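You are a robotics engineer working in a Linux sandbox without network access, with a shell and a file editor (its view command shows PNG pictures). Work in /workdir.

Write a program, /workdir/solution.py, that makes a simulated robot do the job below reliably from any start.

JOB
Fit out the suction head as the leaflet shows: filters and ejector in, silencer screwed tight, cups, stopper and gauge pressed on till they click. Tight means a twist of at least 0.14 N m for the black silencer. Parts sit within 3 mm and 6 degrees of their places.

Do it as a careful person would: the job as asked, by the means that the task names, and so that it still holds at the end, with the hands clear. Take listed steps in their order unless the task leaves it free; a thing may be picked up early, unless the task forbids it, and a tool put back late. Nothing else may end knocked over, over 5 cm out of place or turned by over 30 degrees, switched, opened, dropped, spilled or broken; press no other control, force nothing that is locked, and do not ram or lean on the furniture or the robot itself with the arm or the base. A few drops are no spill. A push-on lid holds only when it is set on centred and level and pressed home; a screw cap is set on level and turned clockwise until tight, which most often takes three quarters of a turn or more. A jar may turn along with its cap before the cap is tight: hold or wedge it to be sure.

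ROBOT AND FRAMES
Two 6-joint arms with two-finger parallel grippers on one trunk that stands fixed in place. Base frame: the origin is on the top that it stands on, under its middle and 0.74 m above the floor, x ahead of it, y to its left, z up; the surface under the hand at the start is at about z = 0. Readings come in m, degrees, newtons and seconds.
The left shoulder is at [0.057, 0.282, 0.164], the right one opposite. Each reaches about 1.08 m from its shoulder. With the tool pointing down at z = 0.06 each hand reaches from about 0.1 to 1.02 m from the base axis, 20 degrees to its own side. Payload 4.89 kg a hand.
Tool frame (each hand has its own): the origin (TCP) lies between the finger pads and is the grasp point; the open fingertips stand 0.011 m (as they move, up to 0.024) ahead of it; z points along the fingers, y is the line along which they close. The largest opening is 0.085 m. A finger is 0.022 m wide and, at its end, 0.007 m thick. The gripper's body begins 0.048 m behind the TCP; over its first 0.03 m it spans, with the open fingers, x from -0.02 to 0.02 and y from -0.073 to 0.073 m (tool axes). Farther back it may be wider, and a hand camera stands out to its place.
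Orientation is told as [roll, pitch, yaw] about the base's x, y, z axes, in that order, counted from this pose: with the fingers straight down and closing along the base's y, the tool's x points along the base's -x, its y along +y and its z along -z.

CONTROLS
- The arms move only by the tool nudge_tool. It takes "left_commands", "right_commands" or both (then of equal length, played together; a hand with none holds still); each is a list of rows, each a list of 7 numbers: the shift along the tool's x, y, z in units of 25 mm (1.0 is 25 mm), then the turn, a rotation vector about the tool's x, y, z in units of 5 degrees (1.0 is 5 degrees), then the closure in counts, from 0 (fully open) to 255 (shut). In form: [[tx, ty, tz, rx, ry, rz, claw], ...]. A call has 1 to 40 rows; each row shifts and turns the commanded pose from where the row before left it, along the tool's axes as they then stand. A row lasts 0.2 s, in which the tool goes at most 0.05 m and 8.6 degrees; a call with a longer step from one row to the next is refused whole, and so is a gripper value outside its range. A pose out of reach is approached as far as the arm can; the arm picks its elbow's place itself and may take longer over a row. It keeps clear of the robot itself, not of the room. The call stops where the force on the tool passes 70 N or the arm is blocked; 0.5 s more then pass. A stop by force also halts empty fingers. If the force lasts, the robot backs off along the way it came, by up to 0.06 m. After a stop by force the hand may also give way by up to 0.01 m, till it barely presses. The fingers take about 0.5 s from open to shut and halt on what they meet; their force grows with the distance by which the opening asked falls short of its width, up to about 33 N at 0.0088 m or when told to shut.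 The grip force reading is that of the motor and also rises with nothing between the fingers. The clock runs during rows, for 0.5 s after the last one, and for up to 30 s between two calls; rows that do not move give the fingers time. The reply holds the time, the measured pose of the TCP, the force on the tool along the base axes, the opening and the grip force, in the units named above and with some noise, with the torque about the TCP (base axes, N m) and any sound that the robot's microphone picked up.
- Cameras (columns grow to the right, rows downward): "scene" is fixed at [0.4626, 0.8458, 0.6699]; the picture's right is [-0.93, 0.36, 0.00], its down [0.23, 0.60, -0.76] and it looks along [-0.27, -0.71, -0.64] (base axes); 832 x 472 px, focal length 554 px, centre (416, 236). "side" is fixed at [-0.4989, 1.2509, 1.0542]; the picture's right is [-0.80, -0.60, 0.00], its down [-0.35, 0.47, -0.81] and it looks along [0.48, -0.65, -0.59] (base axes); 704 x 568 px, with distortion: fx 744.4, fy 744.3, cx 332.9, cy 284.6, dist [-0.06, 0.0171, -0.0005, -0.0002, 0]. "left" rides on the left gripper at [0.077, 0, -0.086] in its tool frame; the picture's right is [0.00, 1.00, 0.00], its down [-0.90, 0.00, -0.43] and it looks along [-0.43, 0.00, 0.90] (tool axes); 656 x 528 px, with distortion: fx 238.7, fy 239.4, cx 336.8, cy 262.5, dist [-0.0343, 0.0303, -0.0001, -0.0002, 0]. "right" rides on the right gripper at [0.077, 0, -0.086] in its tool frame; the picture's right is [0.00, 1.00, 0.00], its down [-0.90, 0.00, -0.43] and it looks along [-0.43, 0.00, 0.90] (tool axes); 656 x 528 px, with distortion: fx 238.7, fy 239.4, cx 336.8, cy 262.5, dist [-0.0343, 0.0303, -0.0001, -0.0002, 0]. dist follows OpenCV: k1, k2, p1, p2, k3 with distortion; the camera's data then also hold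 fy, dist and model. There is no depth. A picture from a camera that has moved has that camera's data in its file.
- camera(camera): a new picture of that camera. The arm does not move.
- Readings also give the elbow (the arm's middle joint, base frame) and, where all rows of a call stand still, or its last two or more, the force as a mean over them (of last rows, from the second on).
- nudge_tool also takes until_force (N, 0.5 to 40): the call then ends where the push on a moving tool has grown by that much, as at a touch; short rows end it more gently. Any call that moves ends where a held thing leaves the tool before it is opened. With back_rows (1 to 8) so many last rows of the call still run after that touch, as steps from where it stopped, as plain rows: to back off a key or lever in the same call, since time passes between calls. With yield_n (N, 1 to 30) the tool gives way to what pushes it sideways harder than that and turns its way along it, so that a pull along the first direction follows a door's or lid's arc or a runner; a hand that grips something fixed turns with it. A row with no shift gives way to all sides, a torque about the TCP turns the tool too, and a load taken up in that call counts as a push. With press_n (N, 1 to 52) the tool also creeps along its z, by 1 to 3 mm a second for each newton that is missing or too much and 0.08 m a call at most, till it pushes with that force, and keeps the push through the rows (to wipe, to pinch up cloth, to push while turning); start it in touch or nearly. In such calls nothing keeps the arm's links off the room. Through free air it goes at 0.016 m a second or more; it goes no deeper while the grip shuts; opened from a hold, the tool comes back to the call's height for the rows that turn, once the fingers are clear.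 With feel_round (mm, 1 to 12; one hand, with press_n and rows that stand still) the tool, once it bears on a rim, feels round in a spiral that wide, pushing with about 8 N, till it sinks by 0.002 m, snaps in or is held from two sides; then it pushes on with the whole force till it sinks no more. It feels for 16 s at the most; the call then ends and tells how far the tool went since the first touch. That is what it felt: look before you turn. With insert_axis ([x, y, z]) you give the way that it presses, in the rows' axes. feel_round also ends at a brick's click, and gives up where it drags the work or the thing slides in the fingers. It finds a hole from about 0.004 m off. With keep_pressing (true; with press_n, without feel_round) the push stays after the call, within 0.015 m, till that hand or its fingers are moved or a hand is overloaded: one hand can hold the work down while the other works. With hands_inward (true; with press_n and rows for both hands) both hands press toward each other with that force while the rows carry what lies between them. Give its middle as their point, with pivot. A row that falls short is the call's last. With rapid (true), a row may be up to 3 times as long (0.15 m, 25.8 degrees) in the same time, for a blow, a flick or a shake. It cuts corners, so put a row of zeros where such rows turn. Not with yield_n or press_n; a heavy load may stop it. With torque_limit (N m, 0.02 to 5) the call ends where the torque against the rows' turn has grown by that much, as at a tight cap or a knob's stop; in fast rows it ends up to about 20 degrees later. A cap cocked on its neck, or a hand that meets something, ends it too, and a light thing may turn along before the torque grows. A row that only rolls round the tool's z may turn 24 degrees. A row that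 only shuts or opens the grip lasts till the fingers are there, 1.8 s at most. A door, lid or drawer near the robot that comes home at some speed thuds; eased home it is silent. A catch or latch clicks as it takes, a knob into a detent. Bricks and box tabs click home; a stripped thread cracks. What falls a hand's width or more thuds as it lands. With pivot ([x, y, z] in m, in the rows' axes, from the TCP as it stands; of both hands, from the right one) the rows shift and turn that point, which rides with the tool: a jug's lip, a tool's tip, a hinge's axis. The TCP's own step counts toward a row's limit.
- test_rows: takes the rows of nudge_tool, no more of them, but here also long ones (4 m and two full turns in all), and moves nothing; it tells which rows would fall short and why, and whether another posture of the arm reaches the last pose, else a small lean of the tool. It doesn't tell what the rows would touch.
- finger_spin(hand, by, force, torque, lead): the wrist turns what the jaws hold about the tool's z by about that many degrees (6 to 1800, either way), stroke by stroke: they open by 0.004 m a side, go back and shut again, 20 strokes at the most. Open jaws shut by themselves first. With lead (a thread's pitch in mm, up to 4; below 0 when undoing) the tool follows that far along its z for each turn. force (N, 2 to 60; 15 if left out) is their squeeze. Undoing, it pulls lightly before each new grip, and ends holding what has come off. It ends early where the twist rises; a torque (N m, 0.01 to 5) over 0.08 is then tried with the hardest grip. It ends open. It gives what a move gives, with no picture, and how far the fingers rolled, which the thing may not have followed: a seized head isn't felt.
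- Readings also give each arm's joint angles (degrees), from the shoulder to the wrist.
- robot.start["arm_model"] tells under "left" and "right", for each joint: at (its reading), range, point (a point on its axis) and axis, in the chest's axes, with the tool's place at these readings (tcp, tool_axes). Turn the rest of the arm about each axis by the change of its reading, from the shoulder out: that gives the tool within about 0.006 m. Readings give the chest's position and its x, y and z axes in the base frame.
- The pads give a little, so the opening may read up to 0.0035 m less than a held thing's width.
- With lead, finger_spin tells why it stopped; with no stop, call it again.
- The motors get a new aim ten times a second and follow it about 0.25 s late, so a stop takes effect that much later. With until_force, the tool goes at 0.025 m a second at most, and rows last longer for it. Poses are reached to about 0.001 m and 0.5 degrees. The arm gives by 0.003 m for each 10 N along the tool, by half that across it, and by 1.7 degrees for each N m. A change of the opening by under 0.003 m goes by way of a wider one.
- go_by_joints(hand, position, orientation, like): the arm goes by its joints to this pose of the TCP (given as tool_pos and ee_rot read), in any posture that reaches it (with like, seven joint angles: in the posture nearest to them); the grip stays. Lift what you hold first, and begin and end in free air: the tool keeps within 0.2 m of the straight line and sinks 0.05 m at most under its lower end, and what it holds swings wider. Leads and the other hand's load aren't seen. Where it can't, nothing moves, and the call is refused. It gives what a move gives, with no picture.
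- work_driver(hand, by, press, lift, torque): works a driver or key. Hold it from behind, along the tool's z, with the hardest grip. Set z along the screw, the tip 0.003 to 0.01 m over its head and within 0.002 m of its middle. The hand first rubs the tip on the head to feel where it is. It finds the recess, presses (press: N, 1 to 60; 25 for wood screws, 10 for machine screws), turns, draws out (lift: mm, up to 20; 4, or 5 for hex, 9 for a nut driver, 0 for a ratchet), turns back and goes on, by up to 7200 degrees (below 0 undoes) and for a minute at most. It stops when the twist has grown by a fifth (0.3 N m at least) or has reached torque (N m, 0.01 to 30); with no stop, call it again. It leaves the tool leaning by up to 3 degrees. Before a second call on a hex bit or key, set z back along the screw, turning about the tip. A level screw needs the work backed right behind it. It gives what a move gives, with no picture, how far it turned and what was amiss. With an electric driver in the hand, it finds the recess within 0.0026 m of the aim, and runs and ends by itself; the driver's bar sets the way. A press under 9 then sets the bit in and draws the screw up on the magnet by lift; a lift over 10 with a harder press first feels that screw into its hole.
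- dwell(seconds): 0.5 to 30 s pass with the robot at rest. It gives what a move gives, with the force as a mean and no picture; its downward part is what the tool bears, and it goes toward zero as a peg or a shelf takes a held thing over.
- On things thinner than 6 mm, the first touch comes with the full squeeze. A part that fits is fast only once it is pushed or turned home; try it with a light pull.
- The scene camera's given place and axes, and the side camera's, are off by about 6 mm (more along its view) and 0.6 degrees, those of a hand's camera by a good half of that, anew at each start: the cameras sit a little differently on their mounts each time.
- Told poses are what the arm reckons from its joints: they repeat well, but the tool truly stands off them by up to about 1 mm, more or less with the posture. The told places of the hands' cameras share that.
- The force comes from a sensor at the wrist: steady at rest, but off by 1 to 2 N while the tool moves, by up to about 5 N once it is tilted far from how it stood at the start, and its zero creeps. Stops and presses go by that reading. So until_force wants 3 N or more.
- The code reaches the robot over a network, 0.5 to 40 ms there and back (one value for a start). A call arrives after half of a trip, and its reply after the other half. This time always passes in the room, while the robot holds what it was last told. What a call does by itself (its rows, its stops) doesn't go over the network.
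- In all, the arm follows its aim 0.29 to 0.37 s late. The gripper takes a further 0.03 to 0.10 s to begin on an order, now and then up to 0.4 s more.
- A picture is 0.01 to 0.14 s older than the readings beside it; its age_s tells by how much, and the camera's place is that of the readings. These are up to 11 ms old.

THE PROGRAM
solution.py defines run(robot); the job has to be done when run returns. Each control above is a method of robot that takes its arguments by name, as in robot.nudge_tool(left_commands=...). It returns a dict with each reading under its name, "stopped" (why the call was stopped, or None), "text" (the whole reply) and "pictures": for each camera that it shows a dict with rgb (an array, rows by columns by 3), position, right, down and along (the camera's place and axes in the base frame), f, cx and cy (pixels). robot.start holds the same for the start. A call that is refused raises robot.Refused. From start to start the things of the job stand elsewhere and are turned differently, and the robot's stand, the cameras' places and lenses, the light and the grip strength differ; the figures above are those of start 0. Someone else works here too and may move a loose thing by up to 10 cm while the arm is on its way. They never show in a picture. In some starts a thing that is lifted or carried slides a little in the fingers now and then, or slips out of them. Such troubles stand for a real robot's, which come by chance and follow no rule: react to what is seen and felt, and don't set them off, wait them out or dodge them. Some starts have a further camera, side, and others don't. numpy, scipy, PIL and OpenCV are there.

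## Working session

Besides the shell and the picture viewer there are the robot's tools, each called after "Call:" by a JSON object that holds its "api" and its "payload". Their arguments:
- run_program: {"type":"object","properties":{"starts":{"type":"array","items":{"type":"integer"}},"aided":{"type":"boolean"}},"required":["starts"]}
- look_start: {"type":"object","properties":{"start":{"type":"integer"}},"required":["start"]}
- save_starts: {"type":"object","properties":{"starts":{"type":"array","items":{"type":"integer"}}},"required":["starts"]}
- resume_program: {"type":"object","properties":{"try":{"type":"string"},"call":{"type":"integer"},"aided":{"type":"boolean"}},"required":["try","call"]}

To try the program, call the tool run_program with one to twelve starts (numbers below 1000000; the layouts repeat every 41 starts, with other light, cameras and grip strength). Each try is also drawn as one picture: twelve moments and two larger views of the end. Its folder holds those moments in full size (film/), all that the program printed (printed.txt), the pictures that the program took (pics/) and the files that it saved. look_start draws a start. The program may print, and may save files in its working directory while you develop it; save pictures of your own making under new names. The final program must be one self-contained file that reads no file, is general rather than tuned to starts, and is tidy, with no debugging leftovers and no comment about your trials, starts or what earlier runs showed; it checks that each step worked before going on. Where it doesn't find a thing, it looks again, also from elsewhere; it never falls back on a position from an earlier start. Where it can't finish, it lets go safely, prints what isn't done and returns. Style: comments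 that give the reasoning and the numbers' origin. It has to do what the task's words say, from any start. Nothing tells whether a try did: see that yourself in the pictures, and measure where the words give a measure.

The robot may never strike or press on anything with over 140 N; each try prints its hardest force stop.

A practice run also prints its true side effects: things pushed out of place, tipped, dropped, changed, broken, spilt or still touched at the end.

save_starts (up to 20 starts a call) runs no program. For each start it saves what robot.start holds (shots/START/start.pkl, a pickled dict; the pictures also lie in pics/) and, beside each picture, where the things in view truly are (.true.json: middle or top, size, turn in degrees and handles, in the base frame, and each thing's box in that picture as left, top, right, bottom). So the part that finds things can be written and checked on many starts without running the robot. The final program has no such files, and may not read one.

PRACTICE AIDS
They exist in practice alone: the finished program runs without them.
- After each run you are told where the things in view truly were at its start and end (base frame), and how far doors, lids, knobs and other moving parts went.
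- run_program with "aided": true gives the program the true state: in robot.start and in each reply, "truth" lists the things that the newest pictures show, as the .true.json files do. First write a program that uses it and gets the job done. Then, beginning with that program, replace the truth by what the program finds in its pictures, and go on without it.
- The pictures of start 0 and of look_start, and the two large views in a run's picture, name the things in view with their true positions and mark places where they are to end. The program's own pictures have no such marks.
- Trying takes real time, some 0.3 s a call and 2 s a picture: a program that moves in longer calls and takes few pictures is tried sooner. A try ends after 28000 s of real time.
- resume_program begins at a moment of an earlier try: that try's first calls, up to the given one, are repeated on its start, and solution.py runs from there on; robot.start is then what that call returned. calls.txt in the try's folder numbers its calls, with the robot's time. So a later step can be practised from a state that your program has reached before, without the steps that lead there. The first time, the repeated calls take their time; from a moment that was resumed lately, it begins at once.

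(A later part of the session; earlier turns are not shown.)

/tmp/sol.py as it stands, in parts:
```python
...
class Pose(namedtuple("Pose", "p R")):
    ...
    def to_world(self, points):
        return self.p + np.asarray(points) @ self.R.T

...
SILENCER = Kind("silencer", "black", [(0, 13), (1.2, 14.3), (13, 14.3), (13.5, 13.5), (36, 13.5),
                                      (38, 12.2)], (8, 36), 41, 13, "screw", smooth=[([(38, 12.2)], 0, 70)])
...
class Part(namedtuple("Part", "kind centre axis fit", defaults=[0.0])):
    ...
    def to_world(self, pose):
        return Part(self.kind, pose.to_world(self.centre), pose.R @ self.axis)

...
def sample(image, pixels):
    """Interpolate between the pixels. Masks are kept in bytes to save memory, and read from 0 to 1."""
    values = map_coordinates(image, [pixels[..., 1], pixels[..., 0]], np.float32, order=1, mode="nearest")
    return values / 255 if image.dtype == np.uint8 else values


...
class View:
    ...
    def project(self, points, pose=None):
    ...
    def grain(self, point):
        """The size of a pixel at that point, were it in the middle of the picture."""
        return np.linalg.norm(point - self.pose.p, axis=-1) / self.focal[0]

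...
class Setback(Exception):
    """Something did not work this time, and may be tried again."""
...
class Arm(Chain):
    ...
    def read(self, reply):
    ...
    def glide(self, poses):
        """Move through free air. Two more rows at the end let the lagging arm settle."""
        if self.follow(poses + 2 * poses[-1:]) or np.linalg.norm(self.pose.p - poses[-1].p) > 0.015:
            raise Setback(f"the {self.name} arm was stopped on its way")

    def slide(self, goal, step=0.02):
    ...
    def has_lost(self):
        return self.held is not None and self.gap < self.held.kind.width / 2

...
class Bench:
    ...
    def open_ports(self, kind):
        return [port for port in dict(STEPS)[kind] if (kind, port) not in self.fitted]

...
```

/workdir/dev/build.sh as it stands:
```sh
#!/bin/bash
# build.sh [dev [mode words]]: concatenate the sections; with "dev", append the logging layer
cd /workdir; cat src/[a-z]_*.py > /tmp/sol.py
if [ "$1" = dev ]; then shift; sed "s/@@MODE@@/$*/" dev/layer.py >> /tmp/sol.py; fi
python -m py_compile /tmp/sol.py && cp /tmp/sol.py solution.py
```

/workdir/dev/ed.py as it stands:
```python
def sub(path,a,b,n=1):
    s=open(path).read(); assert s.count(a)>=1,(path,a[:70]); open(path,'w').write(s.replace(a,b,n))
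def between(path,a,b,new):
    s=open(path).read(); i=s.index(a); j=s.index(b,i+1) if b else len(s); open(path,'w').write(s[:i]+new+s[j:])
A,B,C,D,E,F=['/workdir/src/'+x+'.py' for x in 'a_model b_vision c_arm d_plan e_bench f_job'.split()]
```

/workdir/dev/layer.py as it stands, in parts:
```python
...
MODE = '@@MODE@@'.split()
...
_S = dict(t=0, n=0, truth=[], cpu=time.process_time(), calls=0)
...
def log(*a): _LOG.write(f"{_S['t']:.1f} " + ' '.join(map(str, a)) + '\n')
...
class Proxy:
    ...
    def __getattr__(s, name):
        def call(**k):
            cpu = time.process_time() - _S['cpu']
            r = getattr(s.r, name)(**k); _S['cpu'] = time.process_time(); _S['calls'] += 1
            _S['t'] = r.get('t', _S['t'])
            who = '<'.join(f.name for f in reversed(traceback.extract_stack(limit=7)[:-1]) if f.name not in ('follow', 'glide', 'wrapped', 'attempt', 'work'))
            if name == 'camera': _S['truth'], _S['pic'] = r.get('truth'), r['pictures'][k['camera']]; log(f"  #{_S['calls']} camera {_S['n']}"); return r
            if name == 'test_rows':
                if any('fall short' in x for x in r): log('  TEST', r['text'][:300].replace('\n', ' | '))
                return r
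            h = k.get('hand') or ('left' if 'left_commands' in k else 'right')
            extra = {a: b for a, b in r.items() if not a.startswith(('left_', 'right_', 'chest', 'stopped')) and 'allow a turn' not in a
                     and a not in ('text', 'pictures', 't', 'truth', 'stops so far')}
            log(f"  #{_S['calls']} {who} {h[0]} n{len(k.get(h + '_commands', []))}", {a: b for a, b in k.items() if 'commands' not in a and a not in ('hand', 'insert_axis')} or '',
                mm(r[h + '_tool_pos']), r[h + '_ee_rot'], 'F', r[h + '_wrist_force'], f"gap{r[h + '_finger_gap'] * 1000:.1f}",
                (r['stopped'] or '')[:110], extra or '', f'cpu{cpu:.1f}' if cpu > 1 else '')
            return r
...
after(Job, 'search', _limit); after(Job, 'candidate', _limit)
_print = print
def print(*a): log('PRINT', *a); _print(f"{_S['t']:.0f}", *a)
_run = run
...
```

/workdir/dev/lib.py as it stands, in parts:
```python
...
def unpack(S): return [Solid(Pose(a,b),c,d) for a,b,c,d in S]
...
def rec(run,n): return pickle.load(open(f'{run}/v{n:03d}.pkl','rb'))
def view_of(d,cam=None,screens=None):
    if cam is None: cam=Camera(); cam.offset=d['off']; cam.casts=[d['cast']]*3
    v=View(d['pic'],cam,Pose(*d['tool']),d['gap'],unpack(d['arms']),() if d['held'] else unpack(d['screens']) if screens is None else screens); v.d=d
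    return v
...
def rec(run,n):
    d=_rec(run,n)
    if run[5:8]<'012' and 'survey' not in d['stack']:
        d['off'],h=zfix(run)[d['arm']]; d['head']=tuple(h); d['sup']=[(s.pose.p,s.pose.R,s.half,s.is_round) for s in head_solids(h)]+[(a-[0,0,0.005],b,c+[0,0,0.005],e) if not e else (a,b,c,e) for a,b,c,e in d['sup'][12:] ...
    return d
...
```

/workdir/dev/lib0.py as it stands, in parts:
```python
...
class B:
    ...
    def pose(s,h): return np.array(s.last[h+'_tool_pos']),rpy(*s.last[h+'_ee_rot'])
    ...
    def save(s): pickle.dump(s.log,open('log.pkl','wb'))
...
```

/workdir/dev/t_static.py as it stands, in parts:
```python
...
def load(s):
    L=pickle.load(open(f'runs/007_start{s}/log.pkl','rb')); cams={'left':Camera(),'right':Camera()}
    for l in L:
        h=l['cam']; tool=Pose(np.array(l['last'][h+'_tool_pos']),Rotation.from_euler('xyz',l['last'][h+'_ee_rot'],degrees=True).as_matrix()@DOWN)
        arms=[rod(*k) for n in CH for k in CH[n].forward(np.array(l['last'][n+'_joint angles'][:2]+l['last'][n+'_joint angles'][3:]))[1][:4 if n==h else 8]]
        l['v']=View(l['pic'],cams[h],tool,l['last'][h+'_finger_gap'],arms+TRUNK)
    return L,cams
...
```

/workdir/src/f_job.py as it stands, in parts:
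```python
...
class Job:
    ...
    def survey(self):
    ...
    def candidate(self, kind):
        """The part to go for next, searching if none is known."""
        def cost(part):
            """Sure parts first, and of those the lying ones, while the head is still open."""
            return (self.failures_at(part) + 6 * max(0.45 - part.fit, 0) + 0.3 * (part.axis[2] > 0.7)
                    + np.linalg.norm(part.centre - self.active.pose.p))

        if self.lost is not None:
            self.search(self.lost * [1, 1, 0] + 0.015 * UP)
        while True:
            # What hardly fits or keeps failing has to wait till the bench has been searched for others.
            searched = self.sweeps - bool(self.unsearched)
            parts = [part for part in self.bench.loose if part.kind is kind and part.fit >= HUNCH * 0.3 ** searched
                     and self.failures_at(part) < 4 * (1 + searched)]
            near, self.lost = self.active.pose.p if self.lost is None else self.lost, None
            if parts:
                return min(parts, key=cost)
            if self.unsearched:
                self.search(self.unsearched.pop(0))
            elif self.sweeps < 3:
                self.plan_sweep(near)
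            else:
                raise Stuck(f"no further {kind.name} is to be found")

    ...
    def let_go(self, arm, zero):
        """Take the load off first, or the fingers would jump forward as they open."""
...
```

```bash
cd /workdir; cat src/d_plan.py; grep -h "screw<" runs/020_*/log.txt | cut -c1-330 | head -24
```

```text
# ------------------------------------------------------------------ planning

TRAVEL_HEIGHT = 0.1     # for the lowest point in transit; the fitted silencer's top is at 0.079
PLAYS = np.array([14, 7, 4]) * MM       # how much wider than the part the fingers open; less if crowded
SHUT = 2 * MM       # the opening for pushing

# aim is "fit" or "fasten" (the goal is a port), "turn" (the part as it is to be set down),
# "free" (it is set down wherever it can be) or "shove" (the tool's pose after the push).
Plan = namedtuple("Plan", "cost arm part hold play pick goal aim", defaults=[None] * 7)


@functools.lru_cache(None)
def holds(kind, lean, rough):
    """Ways to hold a part that leans so far from the fingers' line, each with its cost.

    A long line of contact keeps the part from turning between the pads. A rough hold is
    only good enough to carry it.
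    """
    axis = np.array([np.sin(np.radians(lean)), 0, -np.cos(np.radians(lean))])
    low, high = kind.grip
    along, found = np.outer(np.linspace(low - high, high - low, 41) / 2, axis), []
    for aside, depth in itertools.product((0, -4, 4, -7, 7) + (-11, 11) * rough,
                                          (-4, -1, 1.5) * rough + (3, 4.5, 6, 8, 10, 12)):
        middle = np.array([aside * MM, 0, -depth * MM])
        on_pad = (np.abs((middle + along)[:, 0]) < 10 * MM) & ((middle + along)[:, 2] < -0.5 * MM)
        contact = on_pad.mean() * (high - low)
        if contact > (3 if rough else 6) * MM:
            centre = middle + tip_reach(kind.width) * UP + (kind.length - low - high) / 2 * axis
            found.append(((max(16 * MM - contact, 0) / (8 * MM)) ** 2 + (aside / 7) ** 2, Part(kind, centre, axis)))
    return found


def stances(part, lean):
    """The tool's axes all round a part, and what their tilt costs. The pads close about level."""
    level = unit(cross(UP, part.axis)) if abs(part.axis[2]) < 0.999 else across(part.axis)
    frame = np.column_stack([cross(part.axis, level), level, -part.axis])
    axes = frame @ turn(-UP, np.arange(0, 360, 15)[:, None]) @ turn(Y, lean)
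    tilts = np.degrees(np.arccos(np.clip(-axes[:, 2, 2], -1, 1)))
    usable = (tilts < 62) & (np.abs(axes[:, 2, 1]) < 0.55)
    return axes[usable], ((tilts / 35) ** 2 + 15 * axes[:, 2, 1] ** 2)[usable]


def from_foot(points):
    """How far each point is from the first axis of the nearer arm."""
    return np.hypot(points[..., 0] - FOOT[0], np.abs(points[..., 1]) + FOOT[1])


def lifted(pose, by):
    """The pose raised along the pads' faces, so that they slide past the part.

    Next to an arm's foot its shoulder is in the way, so there the tool backs off along its axis.
    """
    way = UP - pose.R[:, 1] * pose.R[2, 1] if from_foot(pose.p) > 0.15 else pose.R[:, 2]
    return pose.moved(way * by / way[2])


def hover(pose, part):
    """The pose above this one at which the fingers and the part are at travelling height."""
    return lifted(pose, TRAVEL_HEIGHT - min(part.rims()[:, 2].min(), pose.p[2] - 0.02))


def aligned(pose, hold, goal):
    """The pose, changed as little as will do to bring the held part onto its goal."""
    axes = Rotation.align_vectors([goal.axis], [pose.R @ hold.axis])[0].as_matrix() @ pose.R
    return Pose(goal.centre - axes @ hold.centre, axes)


def crowding(room, wanted):
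    """The cost of having less room than wanted."""
    return np.where(room > wanted / 10, 3 * (1 - np.minimum(room / wanted, 1)) ** 2, np.inf)


class Site:
    """A place at which a part is picked or put, and what it costs each arm to stand there.

    Obstacles rise from the bench, so a gripper that is clear down there is clear straight above.
    wanted is the room that the fingers should have, and slack what may be added to it.
    """

    def __init__(self, part, solids, others, wanted, slack):
        self.part, self.solids, self.others, self.wanted, self.slack = part, solids, others, wanted, slack
        self.stances, self.postures, self.crowdings = {}, {}, {}

    def hemmed(self, shifts):
        """How near the part comes, shifted by each of these, to anything but what it rests on."""
        skin = self.part.skin()
        beside = [solid for solid in self.solids if solid.bounds[1, 2] > skin[:, 2].min() + 3 * MM
                  and solid.distance(self.part.centre) < 0.13]
        return functools.reduce(np.minimum, (solid.distance(skin + shifts[:, None]).min(1) for solid in beside),
                                np.full(len(shifts), 0.02))

    def around(self, lean):
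        if lean not in self.stances:
            self.stances[lean] = stances(self.part, lean)
        return self.stances[lean]

    def posture(self, arm, pose):
        """The cost of the arm's links, from down at the part to travelling height."""
        above = hover(pose, self.part)
        path = [arm.inverse(pose), arm.inverse(above)]
        if path[0] is None or path[1] is None or arm.was_refused(pose) or min(map(arm.leeway, path)) < 0:
            return np.inf
        solids = self.solids + self.others[arm]
        room = min(arm.room(path[0], solids, -0.1 * UP[None]), arm.room(path[1], solids, PALM))
        # An unwound wrist and a short reach make for short ways and small errors.
        return (crowding(room, 0.04) * (1 if room > 0.015 else np.inf) + 0.3 * (path[0][5] / 150) ** 2
                + np.linalg.norm(pose.p - FOOT * arm.mirror) ** 2)

    def crowded(self, hold, play, axes):
        """For each of the tool's axes, the cost of what stands near the fingers and the palm."""
        key = (*hold.centre, *hold.axis, play)
        if key not in self.crowdings:
            places, costs = self.part.centre - axes @ hold.centre, np.zeros(len(axes))
            shut, wide = finger_points(hold.kind.width), finger_points(hold.kind.width + play)
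            for points, wanted, rise in ((shut, self.wanted, 0), (PALM, 0.015, 0), (wide, self.wanted, 0),
                                         (wide, self.wanted, 0.02)):
                free = np.isfinite(costs) & (np.abs(axes[:, 2, 1]) > 0.1 if rise else True)
                if free.any():
                    poses = [lifted(Pose(*pose), rise) for pose in zip(places[free], axes[free])]
                    room = clearance(self.solids, np.array([pose.to_world(points) for pose in poses]), wanted)
                    costs[free] = np.maximum(costs[free], crowding(room.min(1) + self.slack, wanted))
            self.crowdings[key] = costs
        return self.crowdings[key]

    def best(self, hold, play, arm, limit=np.inf):
        """The least cost of this hold here and the tool's pose for it, if that is under the limit."""
        lean, best = round(np.degrees(np.arctan2(hold.axis[0], -hold.axis[2])), 1), (np.inf, None)
        axes, costs = self.around(lean)
        if any(cost + self.postures.get((arm, lean, i), 0) < limit for i, cost in enumerate(costs)):
            costs = costs + self.crowded(hold, play, axes)
            for i in np.argsort(costs):
                if costs[i] + 0.1 < limit:      # the links cost at least that
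                    pose = Pose(self.part.centre - axes[i] @ hold.centre, axes[i])
                    # Holds differ by too little to matter to the links, so those are checked once.
                    if (arm, lean, i) not in self.postures:
                        self.postures[arm, lean, i] = self.posture(arm, pose)
                    if costs[i] + self.postures[arm, lean, i] < limit:
                        best = limit, _ = costs[i] + self.postures[arm, lean, i], pose
        return best


def plan_move(source, target, arms, centred=False, rough=False, limit=np.inf):
    """The cheapest way under the limit to take a part from one site to another in one grip, or None.

    arms gives each arm's own cost. Holds are tried in the order of the least they can cost.
    A centred hold has the part on the tool's axis.
    """
    options = []
    for lean in [0] if centred else range(-180, 180, 15):
        tilts = [site.around(lean)[1] for site in (source, target)]
        if len(tilts[0]) and len(tilts[1]):
            options += [(cost + tilts[0].min() + tilts[1].min(), cost, tilts[1].min(), hold)
                        for cost, hold in holds(source.part.kind, lean, rough) if not (centred and hold.centre[0])]
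    best = Plan(limit)
    for least, cost, put_tilt, hold in sorted(options, key=lambda option: option[0]):
        if least + 1 > best.cost:       # the links and the crowding hardly ever cost less than 1
            break
        for arm, (extra, play) in itertools.product(arms, enumerate(PLAYS[:2 + rough])):
            total = cost + extra + arms[arm]
            pick_cost, pick = source.best(hold, play, arm, best.cost - total - put_tilt)
            if pick:
                total += pick_cost + target.best(hold, min(play, PLAYS[1]), arm, best.cost - total - pick_cost)[0]
                if total < best.cost:
                    best = Plan(total, arm, source.part, hold, play, pick, target.part, "turn")
    return best if best.arm else None


def plan_shove(site, arms):
    """A push with the shut fingers that brings a part out into the open, or None.

    They are set down behind it or, where there is no room for that, on top of it to drag it.
    """
    part, skin, options = site.part, site.part.skin(), []
    fingers, lengths = finger_points(SHUT), np.arange(0, 0.081, 0.004)
    bottom, top = skin[:, 2].min(), skin[:, 2].max()
    for degrees in range(0, 360, 15):
        way, side = heading(degrees), heading(degrees + 90)
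        rooms = site.hemmed(np.outer(lengths, way))
        passable = (np.minimum.accumulate(rooms) > min(rooms[0], 0) - 0.5 * MM) & (lengths > 0.015)
        cramped = np.maximum(0.16 - from_foot(part.centre + np.outer(lengths, way)), 0) / 0.01
        costs = np.where(passable, (0.02 - rooms) / (4 * MM) + cramped + lengths / 0.04, np.inf)
        push = lengths[costs.argmin()] * way
        for yaw, pitch, shift in itertools.product(range(0, 360, 90), (0, -25, 25, -45, 45), (0, -6 * MM, 6 * MM)):
            axes = turn(UP, degrees + yaw) @ turn(Y, pitch) @ DOWN
            blade = fingers @ axes.T
            tip = blade[blade[:, 2] < blade[:, 2].min() + 0.1 * MM].mean(0)
            cost = costs.min() + abs(pitch) / 25 + abs(shift) / 0.012
            wedging = 10 * max(-axes[:, 2] @ way, 0)        # fingers that lean over the part may jam it
            for height in np.arange(bottom + 3 * MM, top - 3 * MM, 4 * MM):
                front = ((blade - tip) @ way)[blade[:, 2] - tip[2] < top - height].max()
                back = ((part.centre - skin) @ way)[skin[:, 2] > height].max()
                place = part.centre * [1, 1, 0] + height * UP - (front + back + 3 * MM) * way + shift * side
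                options.append((cost + wedging + height / top, Pose(place - tip, axes), push + 3 * MM * way))
            # The arm's give turns 1.5 mm into some 5 N.
            place = skin[skin[:, 2] > top - MM].mean(0) - 1.5 * MM * UP + 3 * MM * way + shift * side
            options.append((cost + 4, Pose(place - tip, axes), push))
    for cost, start, push in sorted(options, key=lambda option: option[0]):
        way = np.linspace(0 * push, push, 9)[:, None]
        if np.isfinite(cost) and all(clearance(site.solids, start.to_world(points) + way, 0.01).min() > room
                                     for points, room in ((fingers, 2 * MM), (PALM, 6 * MM))):
            for arm in sorted(arms, key=arms.get):
                if np.isfinite(site.posture(arm, start) + site.posture(arm, start.moved(push))):
                    return Plan(cost, arm, part, pick=start, goal=start.moved(push), aim="shove")
    return None
831.3   #469 screw<fasten<insert<fit_one<do_steps r n0 {'by': 720, 'force': 20, 'torque': 0.2, 'lead': 1.5} (261.8,37.5,85.4) [0.8, 0.1, 45.1] F [-0.3, 0.7, -0.2] gap42.8  {'head pan, tilt': [-2.8, 66.6], 'fingers rolled': 720.0, 'strokes': 6} 
865.8   #470 screw<fasten<insert<fit_one<do_steps r n0 {'by': 720, 'force': 20, 'torque': 0.2, 'lead': 1.5} (261.9,37.3,84.3) [1.4, 0.3, 49.2] F [-0.3, 0.6, -0.8] gap42.8 the twist at the wrist rose to the torque asked for {'head pan, tilt': [-2.8, 66.6], 'fingers rolled': 332.0, 'strokes': 5} 
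867.4   #471 slide<screw<fasten<insert r n5  (262.8,36.3,143.4) [1.4, 0.3, 49.2] F [-0.6, 0.5, -1.2] gap42.8  {'head pan, tilt': [-2.8, 66.6]} 
805.4   #449 screw<fasten<insert<fit_one<do_steps r n0 {'by': 720, 'force': 20, 'torque': 0.2, 'lead': 1.5} (310.7,-12.3,86.0) [-0.6, -1.1, 45.1] F [0.6, 0.8, -0.1] gap42.8  {'fingers rolled': 720.0, 'strokes': 6} 
841.8   #450 screw<fasten<insert<fit_one<do_steps r n0 {'by': 720, 'force': 20, 'torque': 0.2, 'lead': 1.5} (310.5,-12.5,84.0) [-0.5, -0.8, 44.3] F [0.7, 0.3, -0.3] gap43.2 the twist at the wrist rose to the torque asked for {'fingers rolled': 354.0, 'strokes': 5} 
843.4   #451 slide<screw<fasten<insert r n5  (309.9,-12.7,143.5) [-0.5, -0.8, 44.3] F [0.4, 0.3, -0.3] gap43.2   
809.5   #487 screw<fasten<insert<fit_one<do_steps r n0 {'by': 720, 'force': 20, 'torque': 0.2, 'lead': 1.5} (311.6,88.6,86.8) [0.4, 0.9, 45.1] F [0.2, -0.6, 0.2] gap42.4  {'fingers rolled': 720.0, 'strokes': 6} 
845.0   #488 screw<fasten<insert<fit_one<do_steps r n0 {'by': 720, 'force': 20, 'torque': 0.2, 'lead': 1.5} (311.6,88.4,85.7) [0.5, 1.1, 48.5] F [-0.2, -0.7, 0.4] gap42.4 the twist at the wrist rose to the torque asked for {'fingers rolled': 351.0, 'strokes': 5} 
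846.6   #489 slide<screw<fasten<insert r n5  (311.7,88.1,144.6) [0.5, 1.1, 48.5] F [0.3, -0.6, 0.2] gap42.4   
856.8   #482 screw<fasten<insert<fit_one<do_steps r n0 {'by': 720, 'force': 20, 'torque': 0.2, 'lead': 1.5} (311.2,-112.2,86.2) [0.5, 0.5, 29.8] F [0.5, 0.0, -0.2] gap42.5  {'fingers rolled': 720.0, 'strokes': 6} 
892.0   #483 screw<fasten<insert<fit_one<do_steps r n0 {'by': 720, 'force': 20, 'torque': 0.2, 'lead': 1.5} (311.0,-112.2,84.7) [0.7, 1.0, 27.2] F [0.2, -0.4, 0.4] gap42.5 the twist at the wrist rose to the torque asked for {'fingers rolled': 353.0, 'strokes': 5} 
893.6   #484 slide<screw<fasten<insert r n5  (312.0,-113.3,143.8) [0.7, 1.0, 27.2] F [0.0, -0.1, 0.1] gap42.5   
677.9   #419 screw<fasten<insert<fit_one<do_steps r n0 {'by': 720, 'force': 20, 'torque': 0.2, 'lead': 1.5} (311.4,-211.6,85.1) [0.7, 0.2, 14.9] F [-0.4, -0.2, 0.0] gap43.7  {'fingers rolled': 720.0, 'strokes': 6} 
713.2   #420 screw<fasten<insert<fit_one<do_steps r n0 {'by': 720, 'force': 20, 'torque': 0.2, 'lead': 1.5} (310.7,-212.0,83.1) [0.7, 0.1, 13.6] F [-0.5, 0.4, 0.1] gap43.1 the twist at the wrist rose to the torque asked for {'fingers rolled': 355.0, 'strokes': 5} 
714.8   #421 slide<screw<fasten<insert r n5  (310.9,-212.4,142.1) [0.7, 0.1, 13.6] F [-1.0, 0.6, -0.5] gap43.1   
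762.3   #434 screw<fasten<insert<fit_one<do_steps r n0 {'by': 720, 'force': 20, 'torque': 0.2, 'lead': 1.5} (311.2,-12.0,85.0) [-0.4, 0.4, 44.3] F [0.4, -0.2, -0.2] gap42.5  {'fingers rolled': 720.0, 'strokes': 6} 
796.6   #435 screw<fasten<insert<fit_one<do_steps r n0 {'by': 720, 'force': 20, 'torque': 0.2, 'lead': 1.5} (310.7,-12.0,83.4) [-0.6, 0.0, 46.4] F [0.2, -0.1, -0.2] gap42.5 the twist at the wrist rose to the torque asked for {'fingers rolled': 354.0, 'strokes': 5} 
798.2   #436 slide<screw<fasten<insert r n5  (310.0,-11.9,143.0) [-0.6, 0.0, 46.4] F [0.1, -0.1, -0.5] gap42.5   
778.8   #450 screw<fasten<insert<fit_one<do_steps r n0 {'by': 720, 'force': 20, 'torque': 0.2, 'lead': 1.5} (310.8,-12.2,87.8) [-0.6, -0.9, 45.7] F [1.1, 0.0, -0.8] gap42.4  {'fingers rolled': 720.0, 'strokes': 6} 
815.1   #451 screw<fasten<insert<fit_one<do_steps r n0 {'by': 720, 'force': 20, 'torque': 0.2, 'lead': 1.5} (310.6,-12.4,86.6) [-0.8, -1.3, 46.6] F [0.8, 0.3, -0.6] gap42.4 the twist at the wrist rose to the torque asked for {'fingers rolled': 350.0, 'strokes': 5} 
816.8   #452 slide<screw<fasten<insert r n5  (309.8,-12.1,145.6) [-0.7, -1.3, 46.5] F [1.5, 0.1, -1.2] gap42.4   
```

```bash
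cd /workdir; python - <<'E'
exec(open('dev/ed.py').read())
sub(C,'''            raise Setback(f"the {self.name} arm was stopped on its way")
''','''            raise Setback(f"the {self.held.kind.name} slipped out of the fingers" if self.has_lost()
                          else f"the {self.name} arm was stopped on its way")
''')
sub(F,'''            if parts:
                return min(parts, key=cost)
''','''            if parts:
                # Of more readings than there are parts left, those that fit worst are likely false.
                wanted = len(self.bench.open_ports(kind))
                return parts[np.argmin([cost(part) + (rank >= wanted) for rank, part in enumerate(parts)])]
''')
s=open('dev/layer.py').read()
s=s.replace('''_print = print
''','''if 'faults' in MODE:     # the program's own hand lets go too early, once for each kind, to try its recovery
    _done, _fasten = set(), Job.fasten
    def fasten(job, arm, pose, zero):
        kind = arm.held.kind
        variant = int(abs(job.bench.head.p[1]) * 1e5) % 2
        if kind.fixing != 'drop' and kind not in _done:
            _done.add(kind)
            if kind is SILENCER and variant:
                log('FAULT fake jam'); _S['jam'] = 1
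            else:
                log('FAULT let go', kind.name); job.let_go(arm, zero); raise Setback('injected')
        return _fasten(job, arm, pose, zero)
    Job.fasten = fasten
_print = print
''')
s=s.replace('''            r = getattr(s.r, name)(**k);''','''            jam = name == 'finger_spin' and _S.pop('jam', 0)
            if jam: k['by'] = 240
            r = getattr(s.r, name)(**k)
            if jam: r['stopped'] = 'FAKE torque asked for'
            pass;''')
open('dev/layer.py','w').write(s)
E
dev/build.sh dev faults nolimit; ls /tmp/*leaf* pics/*leaf* 2>/dev/null | head; python - <<'E'
from PIL import Image
import glob
im=Image.open('/workdir/start0/pics/000_scene.png'); print(im.size)
E
ls runs/020_start58 | head -5; ls runs/020_start58/pics | head -5
```

```text
(832, 472)
calls.txt
film
film.png
log.txt
pics
000_left.json
000_left.png
000_right.json
000_right.png
000_scene.json
```

View /workdir/runs/020_start58/film.png

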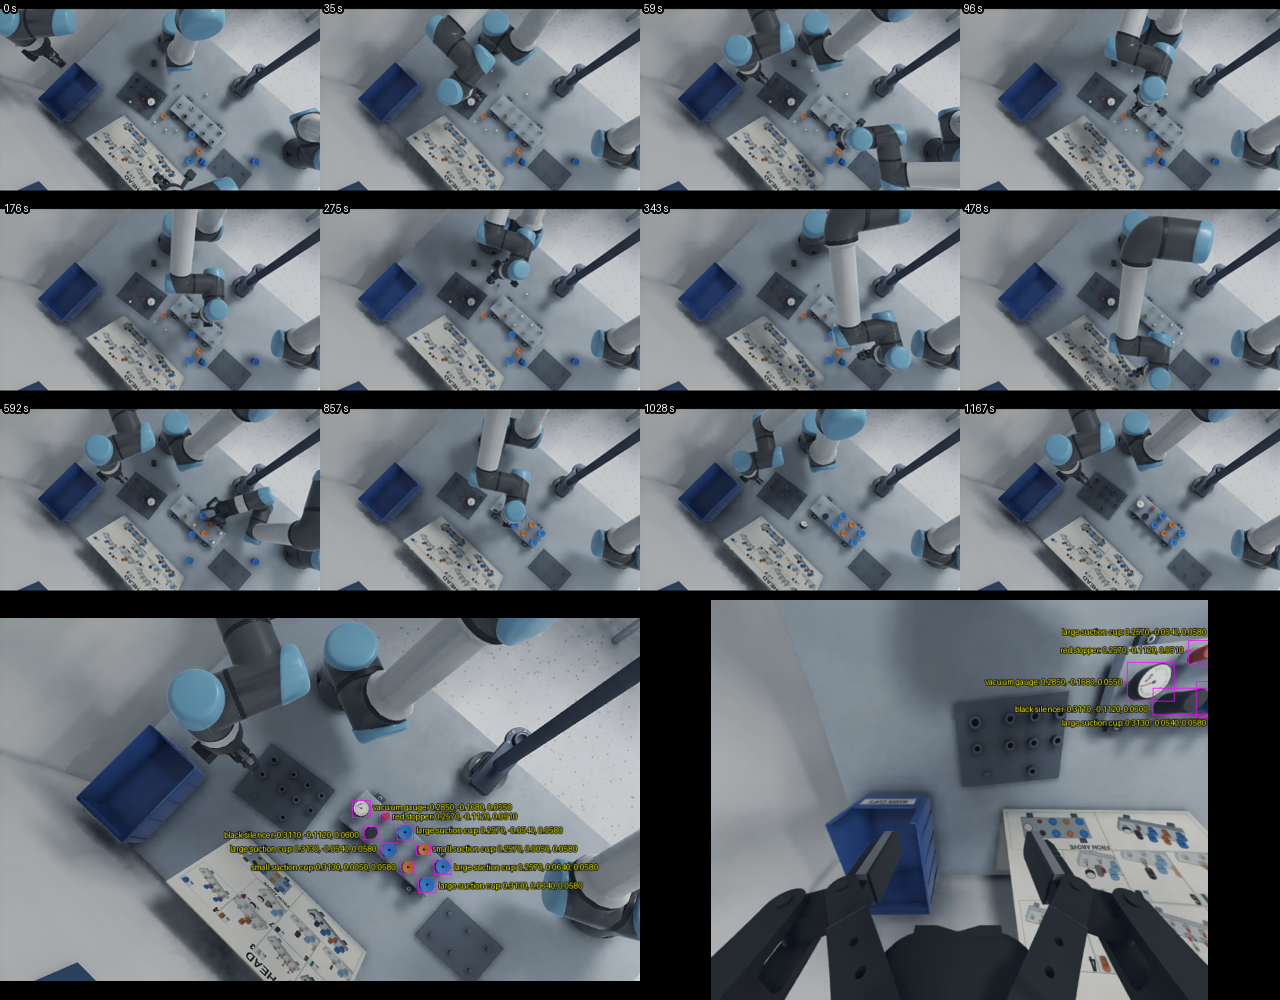

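```bash
cd /workdir; export OMP_NUM_THREADS=1; cat > /tmp/lf.py <<'E'
exec(open('dev/lib.py').read())
import json
from PIL import Image
run='runs/020_start58'; S=pickle.load(open(run+'/survey.pkl','rb')); scr=unpack(S['screens']); L=scr[2]
uu,vv=np.meshgrid(np.linspace(0.215,-0.215,1100),np.linspace(0.17,-0.17,870))
P=L.pose.to_world(np.stack([np.full(uu.shape,-L.half[0]+0.002),uu,vv],-1))
best=[]
for n in range(0,28):
    d=rec(run,n); v=view_of(d,screens=[]); px=v.project(P); ok=sample(v.open,px)
    best.append(((ok/np.maximum(v.grain(P),1e-4)).mean(),n))
for _,n in sorted(best)[::-1][:1]:
    v=view_of(rec(run,n),screens=[]); px=v.project(P).astype(np.float32)
    Image.fromarray(cv2.remap(v.rgb,px[...,0],px[...,1],cv2.INTER_CUBIC)).save('/tmp/a.png'); print(n)
E
python /tmp/lf.py; ls /workdir/pics | head -20
```

```text
8
a.png
b.png
```

View /tmp/a.png

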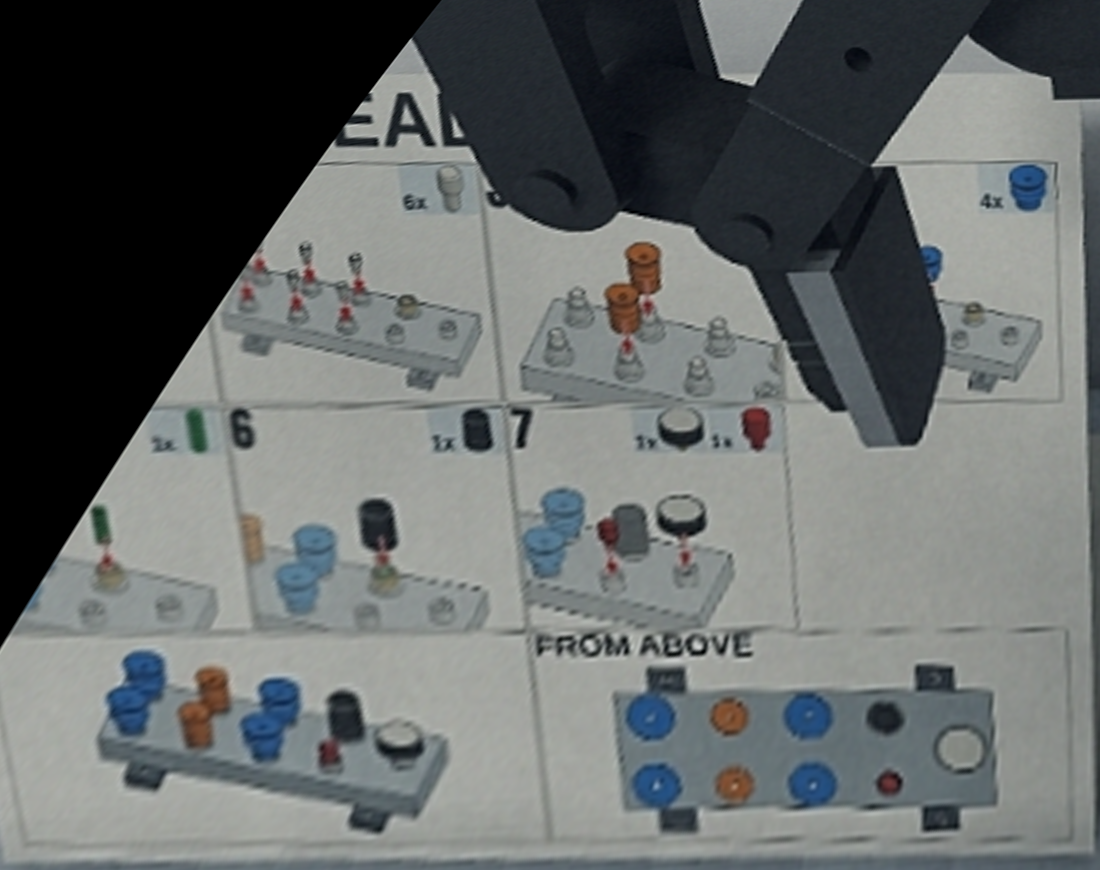

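Call:
{"api": "run_program", "payload": {"starts": [44,47,49,50], "aided": true}}

```text
start 44: the program ran to its end; ended at 1961 s after 896 calls; force stops 0; side effects: none; picture: runs/021_start44/film.png
truly, at the start (base frame, m): white filter middle [0.223, -0.13, 0.012], turned -86.0 degrees; white filter middle [0.109, -0.053, 0.012], turned 156.0 degrees; white filter middle [0.477, -0.292, 0.012], turned -158.0 degrees; white filter middle [0.138, -0.304, 0.012], turned 87.0 degrees; white filter middle [0.442, -0.43, 0.012], turned 141.0 degrees; white filter middle [0.351, -0.033, 0.012], turned -170.0 degrees; green ejector cartridge middle [0.456, -0.18, 0.005], turned 99.0 degrees; large suction cup middle [0.569, 0.247, 0.017], turned 164.0 degrees; small suction cup middle [0.487, 0.322, 0.017], turned -77.0 degrees; large suction cup middle [0.175, 0.099, 0.017], turned -12.0 degrees; large suction cup middle [0.217, 0.174, 0.017], turned -142.0 degrees; small suction cup middle [0.207, 0.354, 0.017], turned -66.0 degrees; large suction cup middle [0.326, 0.159, 0.017], turned 8.0 degrees; black silencer middle [0.427, 0.037, 0.019], turned 115.0 degrees; red stopper middle [0.297, -0.421, 0.013], turned 93.0 degrees; vacuum gauge middle [0.391, -0.114, 0.017], turned -35.0 degrees
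truly, at the end (base frame, m): white filter middle [0.257, 0.113, 0.051], turned -24.0 degrees; white filter middle [0.313, 0.055, 0.051], turned 80.0 degrees; white filter middle [0.314, -0.004, 0.051], turned -113.0 degrees; white filter middle [0.313, 0.113, 0.051], turned 57.0 degrees; white filter middle [0.257, 0.055, 0.051], turned 96.0 degrees; white filter middle [0.257, -0.004, 0.051], turned -126.0 degrees; green ejector cartridge middle [0.456, -0.18, 0.005], turned 99.0 degrees; large suction cup middle [0.569, 0.247, 0.017], turned 164.0 degrees; small suction cup middle [0.418, 0.12, 0.017], turned -109.0 degrees; large suction cup middle [0.175, 0.099, 0.017], turned -12.0 degrees; large suction cup middle [0.217, 0.174, 0.017], turned -142.0 degrees; small suction cup middle [0.257, 0.055, 0.058], turned -105.0 degrees; large suction cup middle [0.326, 0.159, 0.017], turned 8.0 degrees; black silencer middle [0.427, 0.037, 0.019], turned 115.0 degrees; red stopper middle [0.297, -0.421, 0.013], turned 93.0 degrees; vacuum gauge middle [0.391, -0.114, 0.017], turned -35.0 degrees
416 Setback: injected.
468 Setback: the small cup did not find its way in.
536 Setback: the small cup did not find its way in.
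605 Setback: the small cup did not find its way in.
674 Setback: the small cup did not find its way in.
742 Setback: the small cup did not find its way in.
799 Setback: the small cup did not find its way in.
865 Setback: the small cup did not find its way in.
932 Setback: the small cup did not find its way in.
1000 Setback: the small cup did not find its way in.
1068 Setback: the small cup did not find its way in.
1136 Setback: the small cup did not find its way in.
1205 Setback: the small cup did not find its way in.
1272 Setback: the small cup did not find its way in.
1340 Setback: the small cup did not find its way in.
1409 Setback: the small cup did not find its way in.
1477 Setback: the small cup did not find its way in.
1546 Setback: the small cup did not find its way in.
1614 Setback: the small cup did not find its way in.
1682 Setback: the small cup did not find its way in.
1750 Setback: the small cup did not find its way in.
1818 Setback: the small cup did not find its way in.
1888 Setback: the small cup did not find its way in.
1946 Setback: the small cup did not find its way in.
1958 Giving up: a small cup could not be fitted.
1962 Not done: 2 x small cup, 4 x large cup, 1 x ejector, 1 x silencer, 1 x stopper, 1 x gauge.

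start 47: the program ran to its end; ended at 2660 s after 1158 calls; force stops 0; side effects: none; picture: runs/021_start47/film.png
truly, at the start (base frame, m): white filter middle [0.061, -0.078, 0.012], turned 29.0 degrees; white filter middle [0.271, 0.149, 0.012], turned 177.0 degrees; white filter middle [0.37, -0.33, 0.012], turned 100.0 degrees; white filter middle [0.379, 0.144, 0.012], turned 45.0 degrees; white filter middle [0.229, -0.285, 0.018], turned 57.0 degrees; white filter middle [0.249, -0.039, 0.012], turned 8.0 degrees; green ejector cartridge middle [0.055, -0.136, 0.018], turned -97.0 degrees; large suction cup middle [0.332, 0.141, 0.017], turned -180.0 degrees; small suction cup middle [0.181, 0.561, 0.017], turned 26.0 degrees; large suction cup middle [0.139, 0.305, 0.017], turned 142.0 degrees; large suction cup middle [0.277, 0.091, 0.017], turned 77.0 degrees; small suction cup middle [0.39, 0.399, 0.017], turned -143.0 degrees; large suction cup middle [0.348, 0.241, 0.017], turned -13.0 degrees; black silencer middle [0.261, -0.343, 0.019], turned -158.0 degrees; red stopper middle [0.331, 0.097, 0.013], turned 40.0 degrees; vacuum gauge middle [0.361, -0.03, 0.017], turned 168.0 degrees
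truly, at the end (base frame, m): white filter middle [0.061, -0.078, 0.012], turned 29.0 degrees; white filter middle [0.32, 0.04, 0.012], turned 109.0 degrees; white filter middle [0.157, 0.156, 0.051], turned -126.0 degrees; white filter middle [0.157, 0.096, 0.051], turned 15.0 degrees; white filter middle [0.213, 0.096, 0.051], turned 110.0 degrees; white filter middle [0.213, 0.155, 0.051], turned -119.0 degrees; green ejector cartridge middle [0.055, -0.136, 0.018], turned -97.0 degrees; large suction cup middle [0.3, 0.16, 0.017], turned -120.0 degrees; small suction cup middle [0.181, 0.561, 0.017], turned 26.0 degrees; large suction cup middle [0.139, 0.305, 0.017], turned 142.0 degrees; large suction cup middle [0.277, 0.091, 0.017], turned 77.0 degrees; small suction cup middle [0.39, 0.399, 0.017], turned -143.0 degrees; large suction cup middle [0.348, 0.241, 0.017], turned -13.0 degrees; black silencer middle [0.261, -0.343, 0.019], turned -158.0 degrees; red stopper middle [0.331, 0.097, 0.013], turned 40.0 degrees; vacuum gauge middle [0.361, -0.03, 0.017], turned 168.0 degrees
147 Setback: the filter slipped out of the fingers.
313 Setback: the filter does not sit in its place.
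385 Setback: the filter did not find its way in.
454 Setback: the filter did not find its way in.
523 Setback: the filter did not find its way in.
593 Setback: the filter did not find its way in.
663 Setback: the filter did not find its way in.
732 Setback: the filter did not find its way in.
802 Setback: the filter did not find its way in.
871 Setback: the filter did not find its way in.
940 Setback: the filter did not find its way in.
1010 Setback: the filter did not find its way in.
1081 Setback: the filter did not find its way in.
1152 Setback: the filter did not find its way in.
1221 Setback: the filter did not find its way in.
1295 Setback: the filter did not find its way in.
1365 Setback: the filter did not find its way in.
1435 Setback: the filter did not find its way in.
1505 Setback: the filter did not find its way in.
1575 Setback: the filter did not find its way in.
1645 Setback: the filter did not find its way in.
1716 Setback: the filter did not find its way in.
1787 Setback: the filter did not find its way in.
1858 Setback: the filter did not find its way in.
1926 Setback: the filter did not find its way in.
1998 Setback: the filter did not find its way in.
2067 Setback: the filter did not find its way in.
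2134 Setback: the filter did not find its way in.
2207 Setback: the filter did not find its way in.
2278 Setback: the filter did not find its way in.
2347 Setback: the filter did not find its way in.
2418 Setback: the filter did not find its way in.
2490 Setback: the filter did not find its way in.
2522 Setback: the filter slipped out of the fingers.
2643 Setback: the filter did not find its way in.
2656 Giving up: a filter could not be fitted.
2660 Not done: 3 x filter, 2 x small cup, 4 x large cup, 1 x ejector, 1 x silencer, 1 x stopper, 1 x gauge.

start 49: the program ran to its end; ended at 1959 s after 871 calls; force stops 0; side effects: none; picture: runs/021_start49/film.png
truly, at the start (base frame, m): white filter middle [0.446, 0.006, 0.012], turned 50.0 degrees; white filter middle [0.521, -0.115, 0.012], turned -140.0 degrees; white filter middle [0.382, 0.082, 0.012], turned -16.0 degrees; white filter middle [0.383, 0.014, 0.012], turned 168.0 degrees; white filter middle [0.087, 0.005, 0.012], turned -43.0 degrees; white filter middle [0.344, -0.304, 0.012], turned 73.0 degrees; green ejector cartridge middle [0.164, -0.27, 0.018], turned 80.0 degrees; large suction cup middle [0.206, 0.476, 0.017], turned -60.0 degrees; small suction cup middle [0.461, 0.305, 0.017], turned 15.0 degrees; large suction cup middle [0.417, 0.244, 0.017], turned 2.0 degrees; large suction cup middle [0.393, 0.171, 0.017], turned -26.0 degrees; small suction cup middle [0.404, 0.361, 0.023], turned -173.0 degrees; large suction cup middle [0.515, 0.43, 0.017], turned 12.0 degrees; black silencer middle [0.121, -0.118, 0.019], turned 71.0 degrees; red stopper middle [0.405, -0.291, 0.013], turned 15.0 degrees; vacuum gauge middle [0.462, -0.118, 0.017], turned -34.0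 degrees
truly, at the end (base frame, m): white filter middle [0.258, 0.146, 0.051], turned 81.0 degrees; white filter middle [0.258, 0.205, 0.051], turned -64.0 degrees; white filter middle [0.257, 0.264, 0.051], turned -1.0 degrees; white filter middle [0.313, 0.146, 0.051], turned -177.0 degrees; white filter middle [0.313, 0.264, 0.051], turned -29.0 degrees; white filter middle [0.314, 0.205, 0.051], turned 134.0 degrees; green ejector cartridge middle [0.164, -0.27, 0.018], turned 80.0 degrees; large suction cup middle [0.206, 0.476, 0.017], turned -60.0 degrees; small suction cup middle [0.426, 0.104, 0.012], turned 77.0 degrees; large suction cup middle [0.417, 0.244, 0.017], turned 2.0 degrees; large suction cup middle [0.393, 0.171, 0.017], turned -26.0 degrees; small suction cup middle [0.257, 0.205, 0.058], turned 31.0 degrees; large suction cup middle [0.515, 0.43, 0.017], turned 12.0 degrees; black silencer middle [0.121, -0.118, 0.019], turned 71.0 degrees; red stopper middle [0.405, -0.291, 0.013], turned 15.0 degrees; vacuum gauge middle [0.462, -0.118, 0.017], turned -34.0 degrees
370 Setback: injected.
424 Setback: the small cup did not find its way in.
492 Setback: the small cup did not find its way in.
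559 Setback: the small cup did not find its way in.
625 Setback: the small cup did not find its way in.
693 Setback: the small cup did not find its way in.
760 Setback: the small cup did not find its way in.
826 Setback: the small cup did not find its way in.
893 Setback: the small cup did not find its way in.
961 Setback: the small cup did not find its way in.
1030 Setback: the small cup did not find its way in.
1098 Setback: the small cup did not find its way in.
1166 Setback: the small cup did not find its way in.
1233 Setback: the small cup did not find its way in.
1301 Setback: the small cup did not find its way in.
1369 Setback: the small cup did not find its way in.
1410 Setback: the fingers could not get down to the part.
1502 Setback: the small cup did not find its way in.
1587 Setback: the small cup did not find its way in.
1674 Setback: the small cup did not find its way in.
1760 Setback: the small cup did not find its way in.
1847 Setback: the small cup did not find its way in.
1940 Setback: the small cup did not find its way in.
1956 Giving up: a small cup could not be fitted.
1958 Not done: 2 x small cup, 4 x large cup, 1 x ejector, 1 x silencer, 1 x stopper, 1 x gauge.

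start 50: the program ran to its end; ended at 2723 s after 1163 calls; force stops 0; side effects: none; picture: runs/021_start50/film.png
truly, at the start (base frame, m): white filter middle [0.407, -0.364, 0.018], turned 69.0 degrees; white filter middle [0.176, -0.307, 0.012], turned -178.0 degrees; white filter middle [0.228, -0.43, 0.012], turned 65.0 degrees; white filter middle [0.31, -0.024, 0.012], turned 78.0 degrees; white filter middle [0.341, 0.026, 0.012], turned 96.0 degrees; white filter middle [0.399, -0.166, 0.018], turned -72.0 degrees; green ejector cartridge middle [0.092, -0.21, 0.018], turned 130.0 degrees; large suction cup middle [0.165, 0.2, 0.017], turned -129.0 degrees; small suction cup middle [0.312, 0.192, 0.012], turned -5.0 degrees; large suction cup middle [0.448, 0.313, 0.016], turned -94.0 degrees; large suction cup middle [0.344, 0.144, 0.017], turned 142.0 degrees; small suction cup middle [0.178, 0.267, 0.017], turned -41.0 degrees; large suction cup middle [0.419, 0.055, 0.017], turned -70.0 degrees; black silencer middle [0.216, -0.274, 0.014], turned -94.0 degrees; red stopper middle [0.426, -0.003, 0.013], turned -39.0 degrees; vacuum gauge middle [0.346, -0.434, 0.017], turned 97.0 degrees
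truly, at the end (base frame, m): white filter middle [0.207, 0.114, 0.051], turned 143.0 degrees; white filter middle [0.207, 0.055, 0.051], turned -162.0 degrees; white filter middle [0.263, 0.114, 0.051], turned 110.0 degrees; white filter middle [0.207, -0.004, 0.051], turned 123.0 degrees; white filter middle [0.263, 0.055, 0.051], turned 96.0 degrees; white filter middle [0.263, -0.004, 0.051], turned -42.0 degrees; green ejector cartridge middle [0.092, -0.21, 0.018], turned 130.0 degrees; large suction cup middle [0.165, 0.2, 0.017], turned -129.0 degrees; small suction cup middle [0.263, 0.055, 0.058], turned -44.0 degrees; large suction cup middle [0.207, -0.004, 0.058], turned 98.0 degrees; large suction cup middle [0.339, 0.001, 0.017], turned 124.0 degrees; small suction cup middle [0.207, 0.055, 0.058], turned 169.0 degrees; large suction cup middle [0.419, 0.055, 0.017], turned -70.0 degrees; black silencer middle [0.216, -0.274, 0.014], turned -94.0 degrees; red stopper middle [0.426, -0.003, 0.013], turned -39.0 degrees; vacuum gauge middle [0.346, -0.434, 0.017], turned 97.0 degrees
439 Setback: injected.
550 Setback: injected.
628 Setback: the large cup did not find its way in.
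698 Setback: the large cup did not find its way in.
767 Setback: the large cup did not find its way in.
835 Setback: the large cup did not find its way in.
902 Setback: the large cup did not find its way in.
971 Setback: the large cup did not find its way in.
1040 Setback: the large cup did not find its way in.
1109 Setback: the large cup did not find its way in.
1178 Setback: the large cup did not find its way in.
1248 Setback: the large cup did not find its way in.
1317 Setback: the large cup did not find its way in.
1387 Setback: the large cup did not find its way in.
1456 Setback: the large cup did not find its way in.
1525 Setback: the large cup did not find its way in.
1594 Setback: the large cup did not find its way in.
1663 Setback: the large cup did not find its way in.
1733 Setback: the large cup did not find its way in.
1802 Setback: the large cup did not find its way in.
1873 Setback: the large cup did not find its way in.
1943 Setback: the large cup did not find its way in.
2012 Setback: the large cup did not find its way in.
2082 Setback: the large cup did not find its way in.
2149 Setback: the large cup did not find its way in.
2217 Setback: the large cup did not find its way in.
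2285 Setback: the large cup did not find its way in.
2356 Setback: the large cup did not find its way in.
2425 Setback: the large cup did not find its way in.
2497 Setback: the large cup did not find its way in.
2568 Setback: the large cup did not find its way in.
2637 Setback: the large cup did not find its way in.
2706 Setback: the large cup did not find its way in.
2719 Giving up: a large cup could not be fitted.
2723 Not done: 4 x large cup, 1 x ejector, 1 x silencer, 1 x stopper, 1 x gauge.
```

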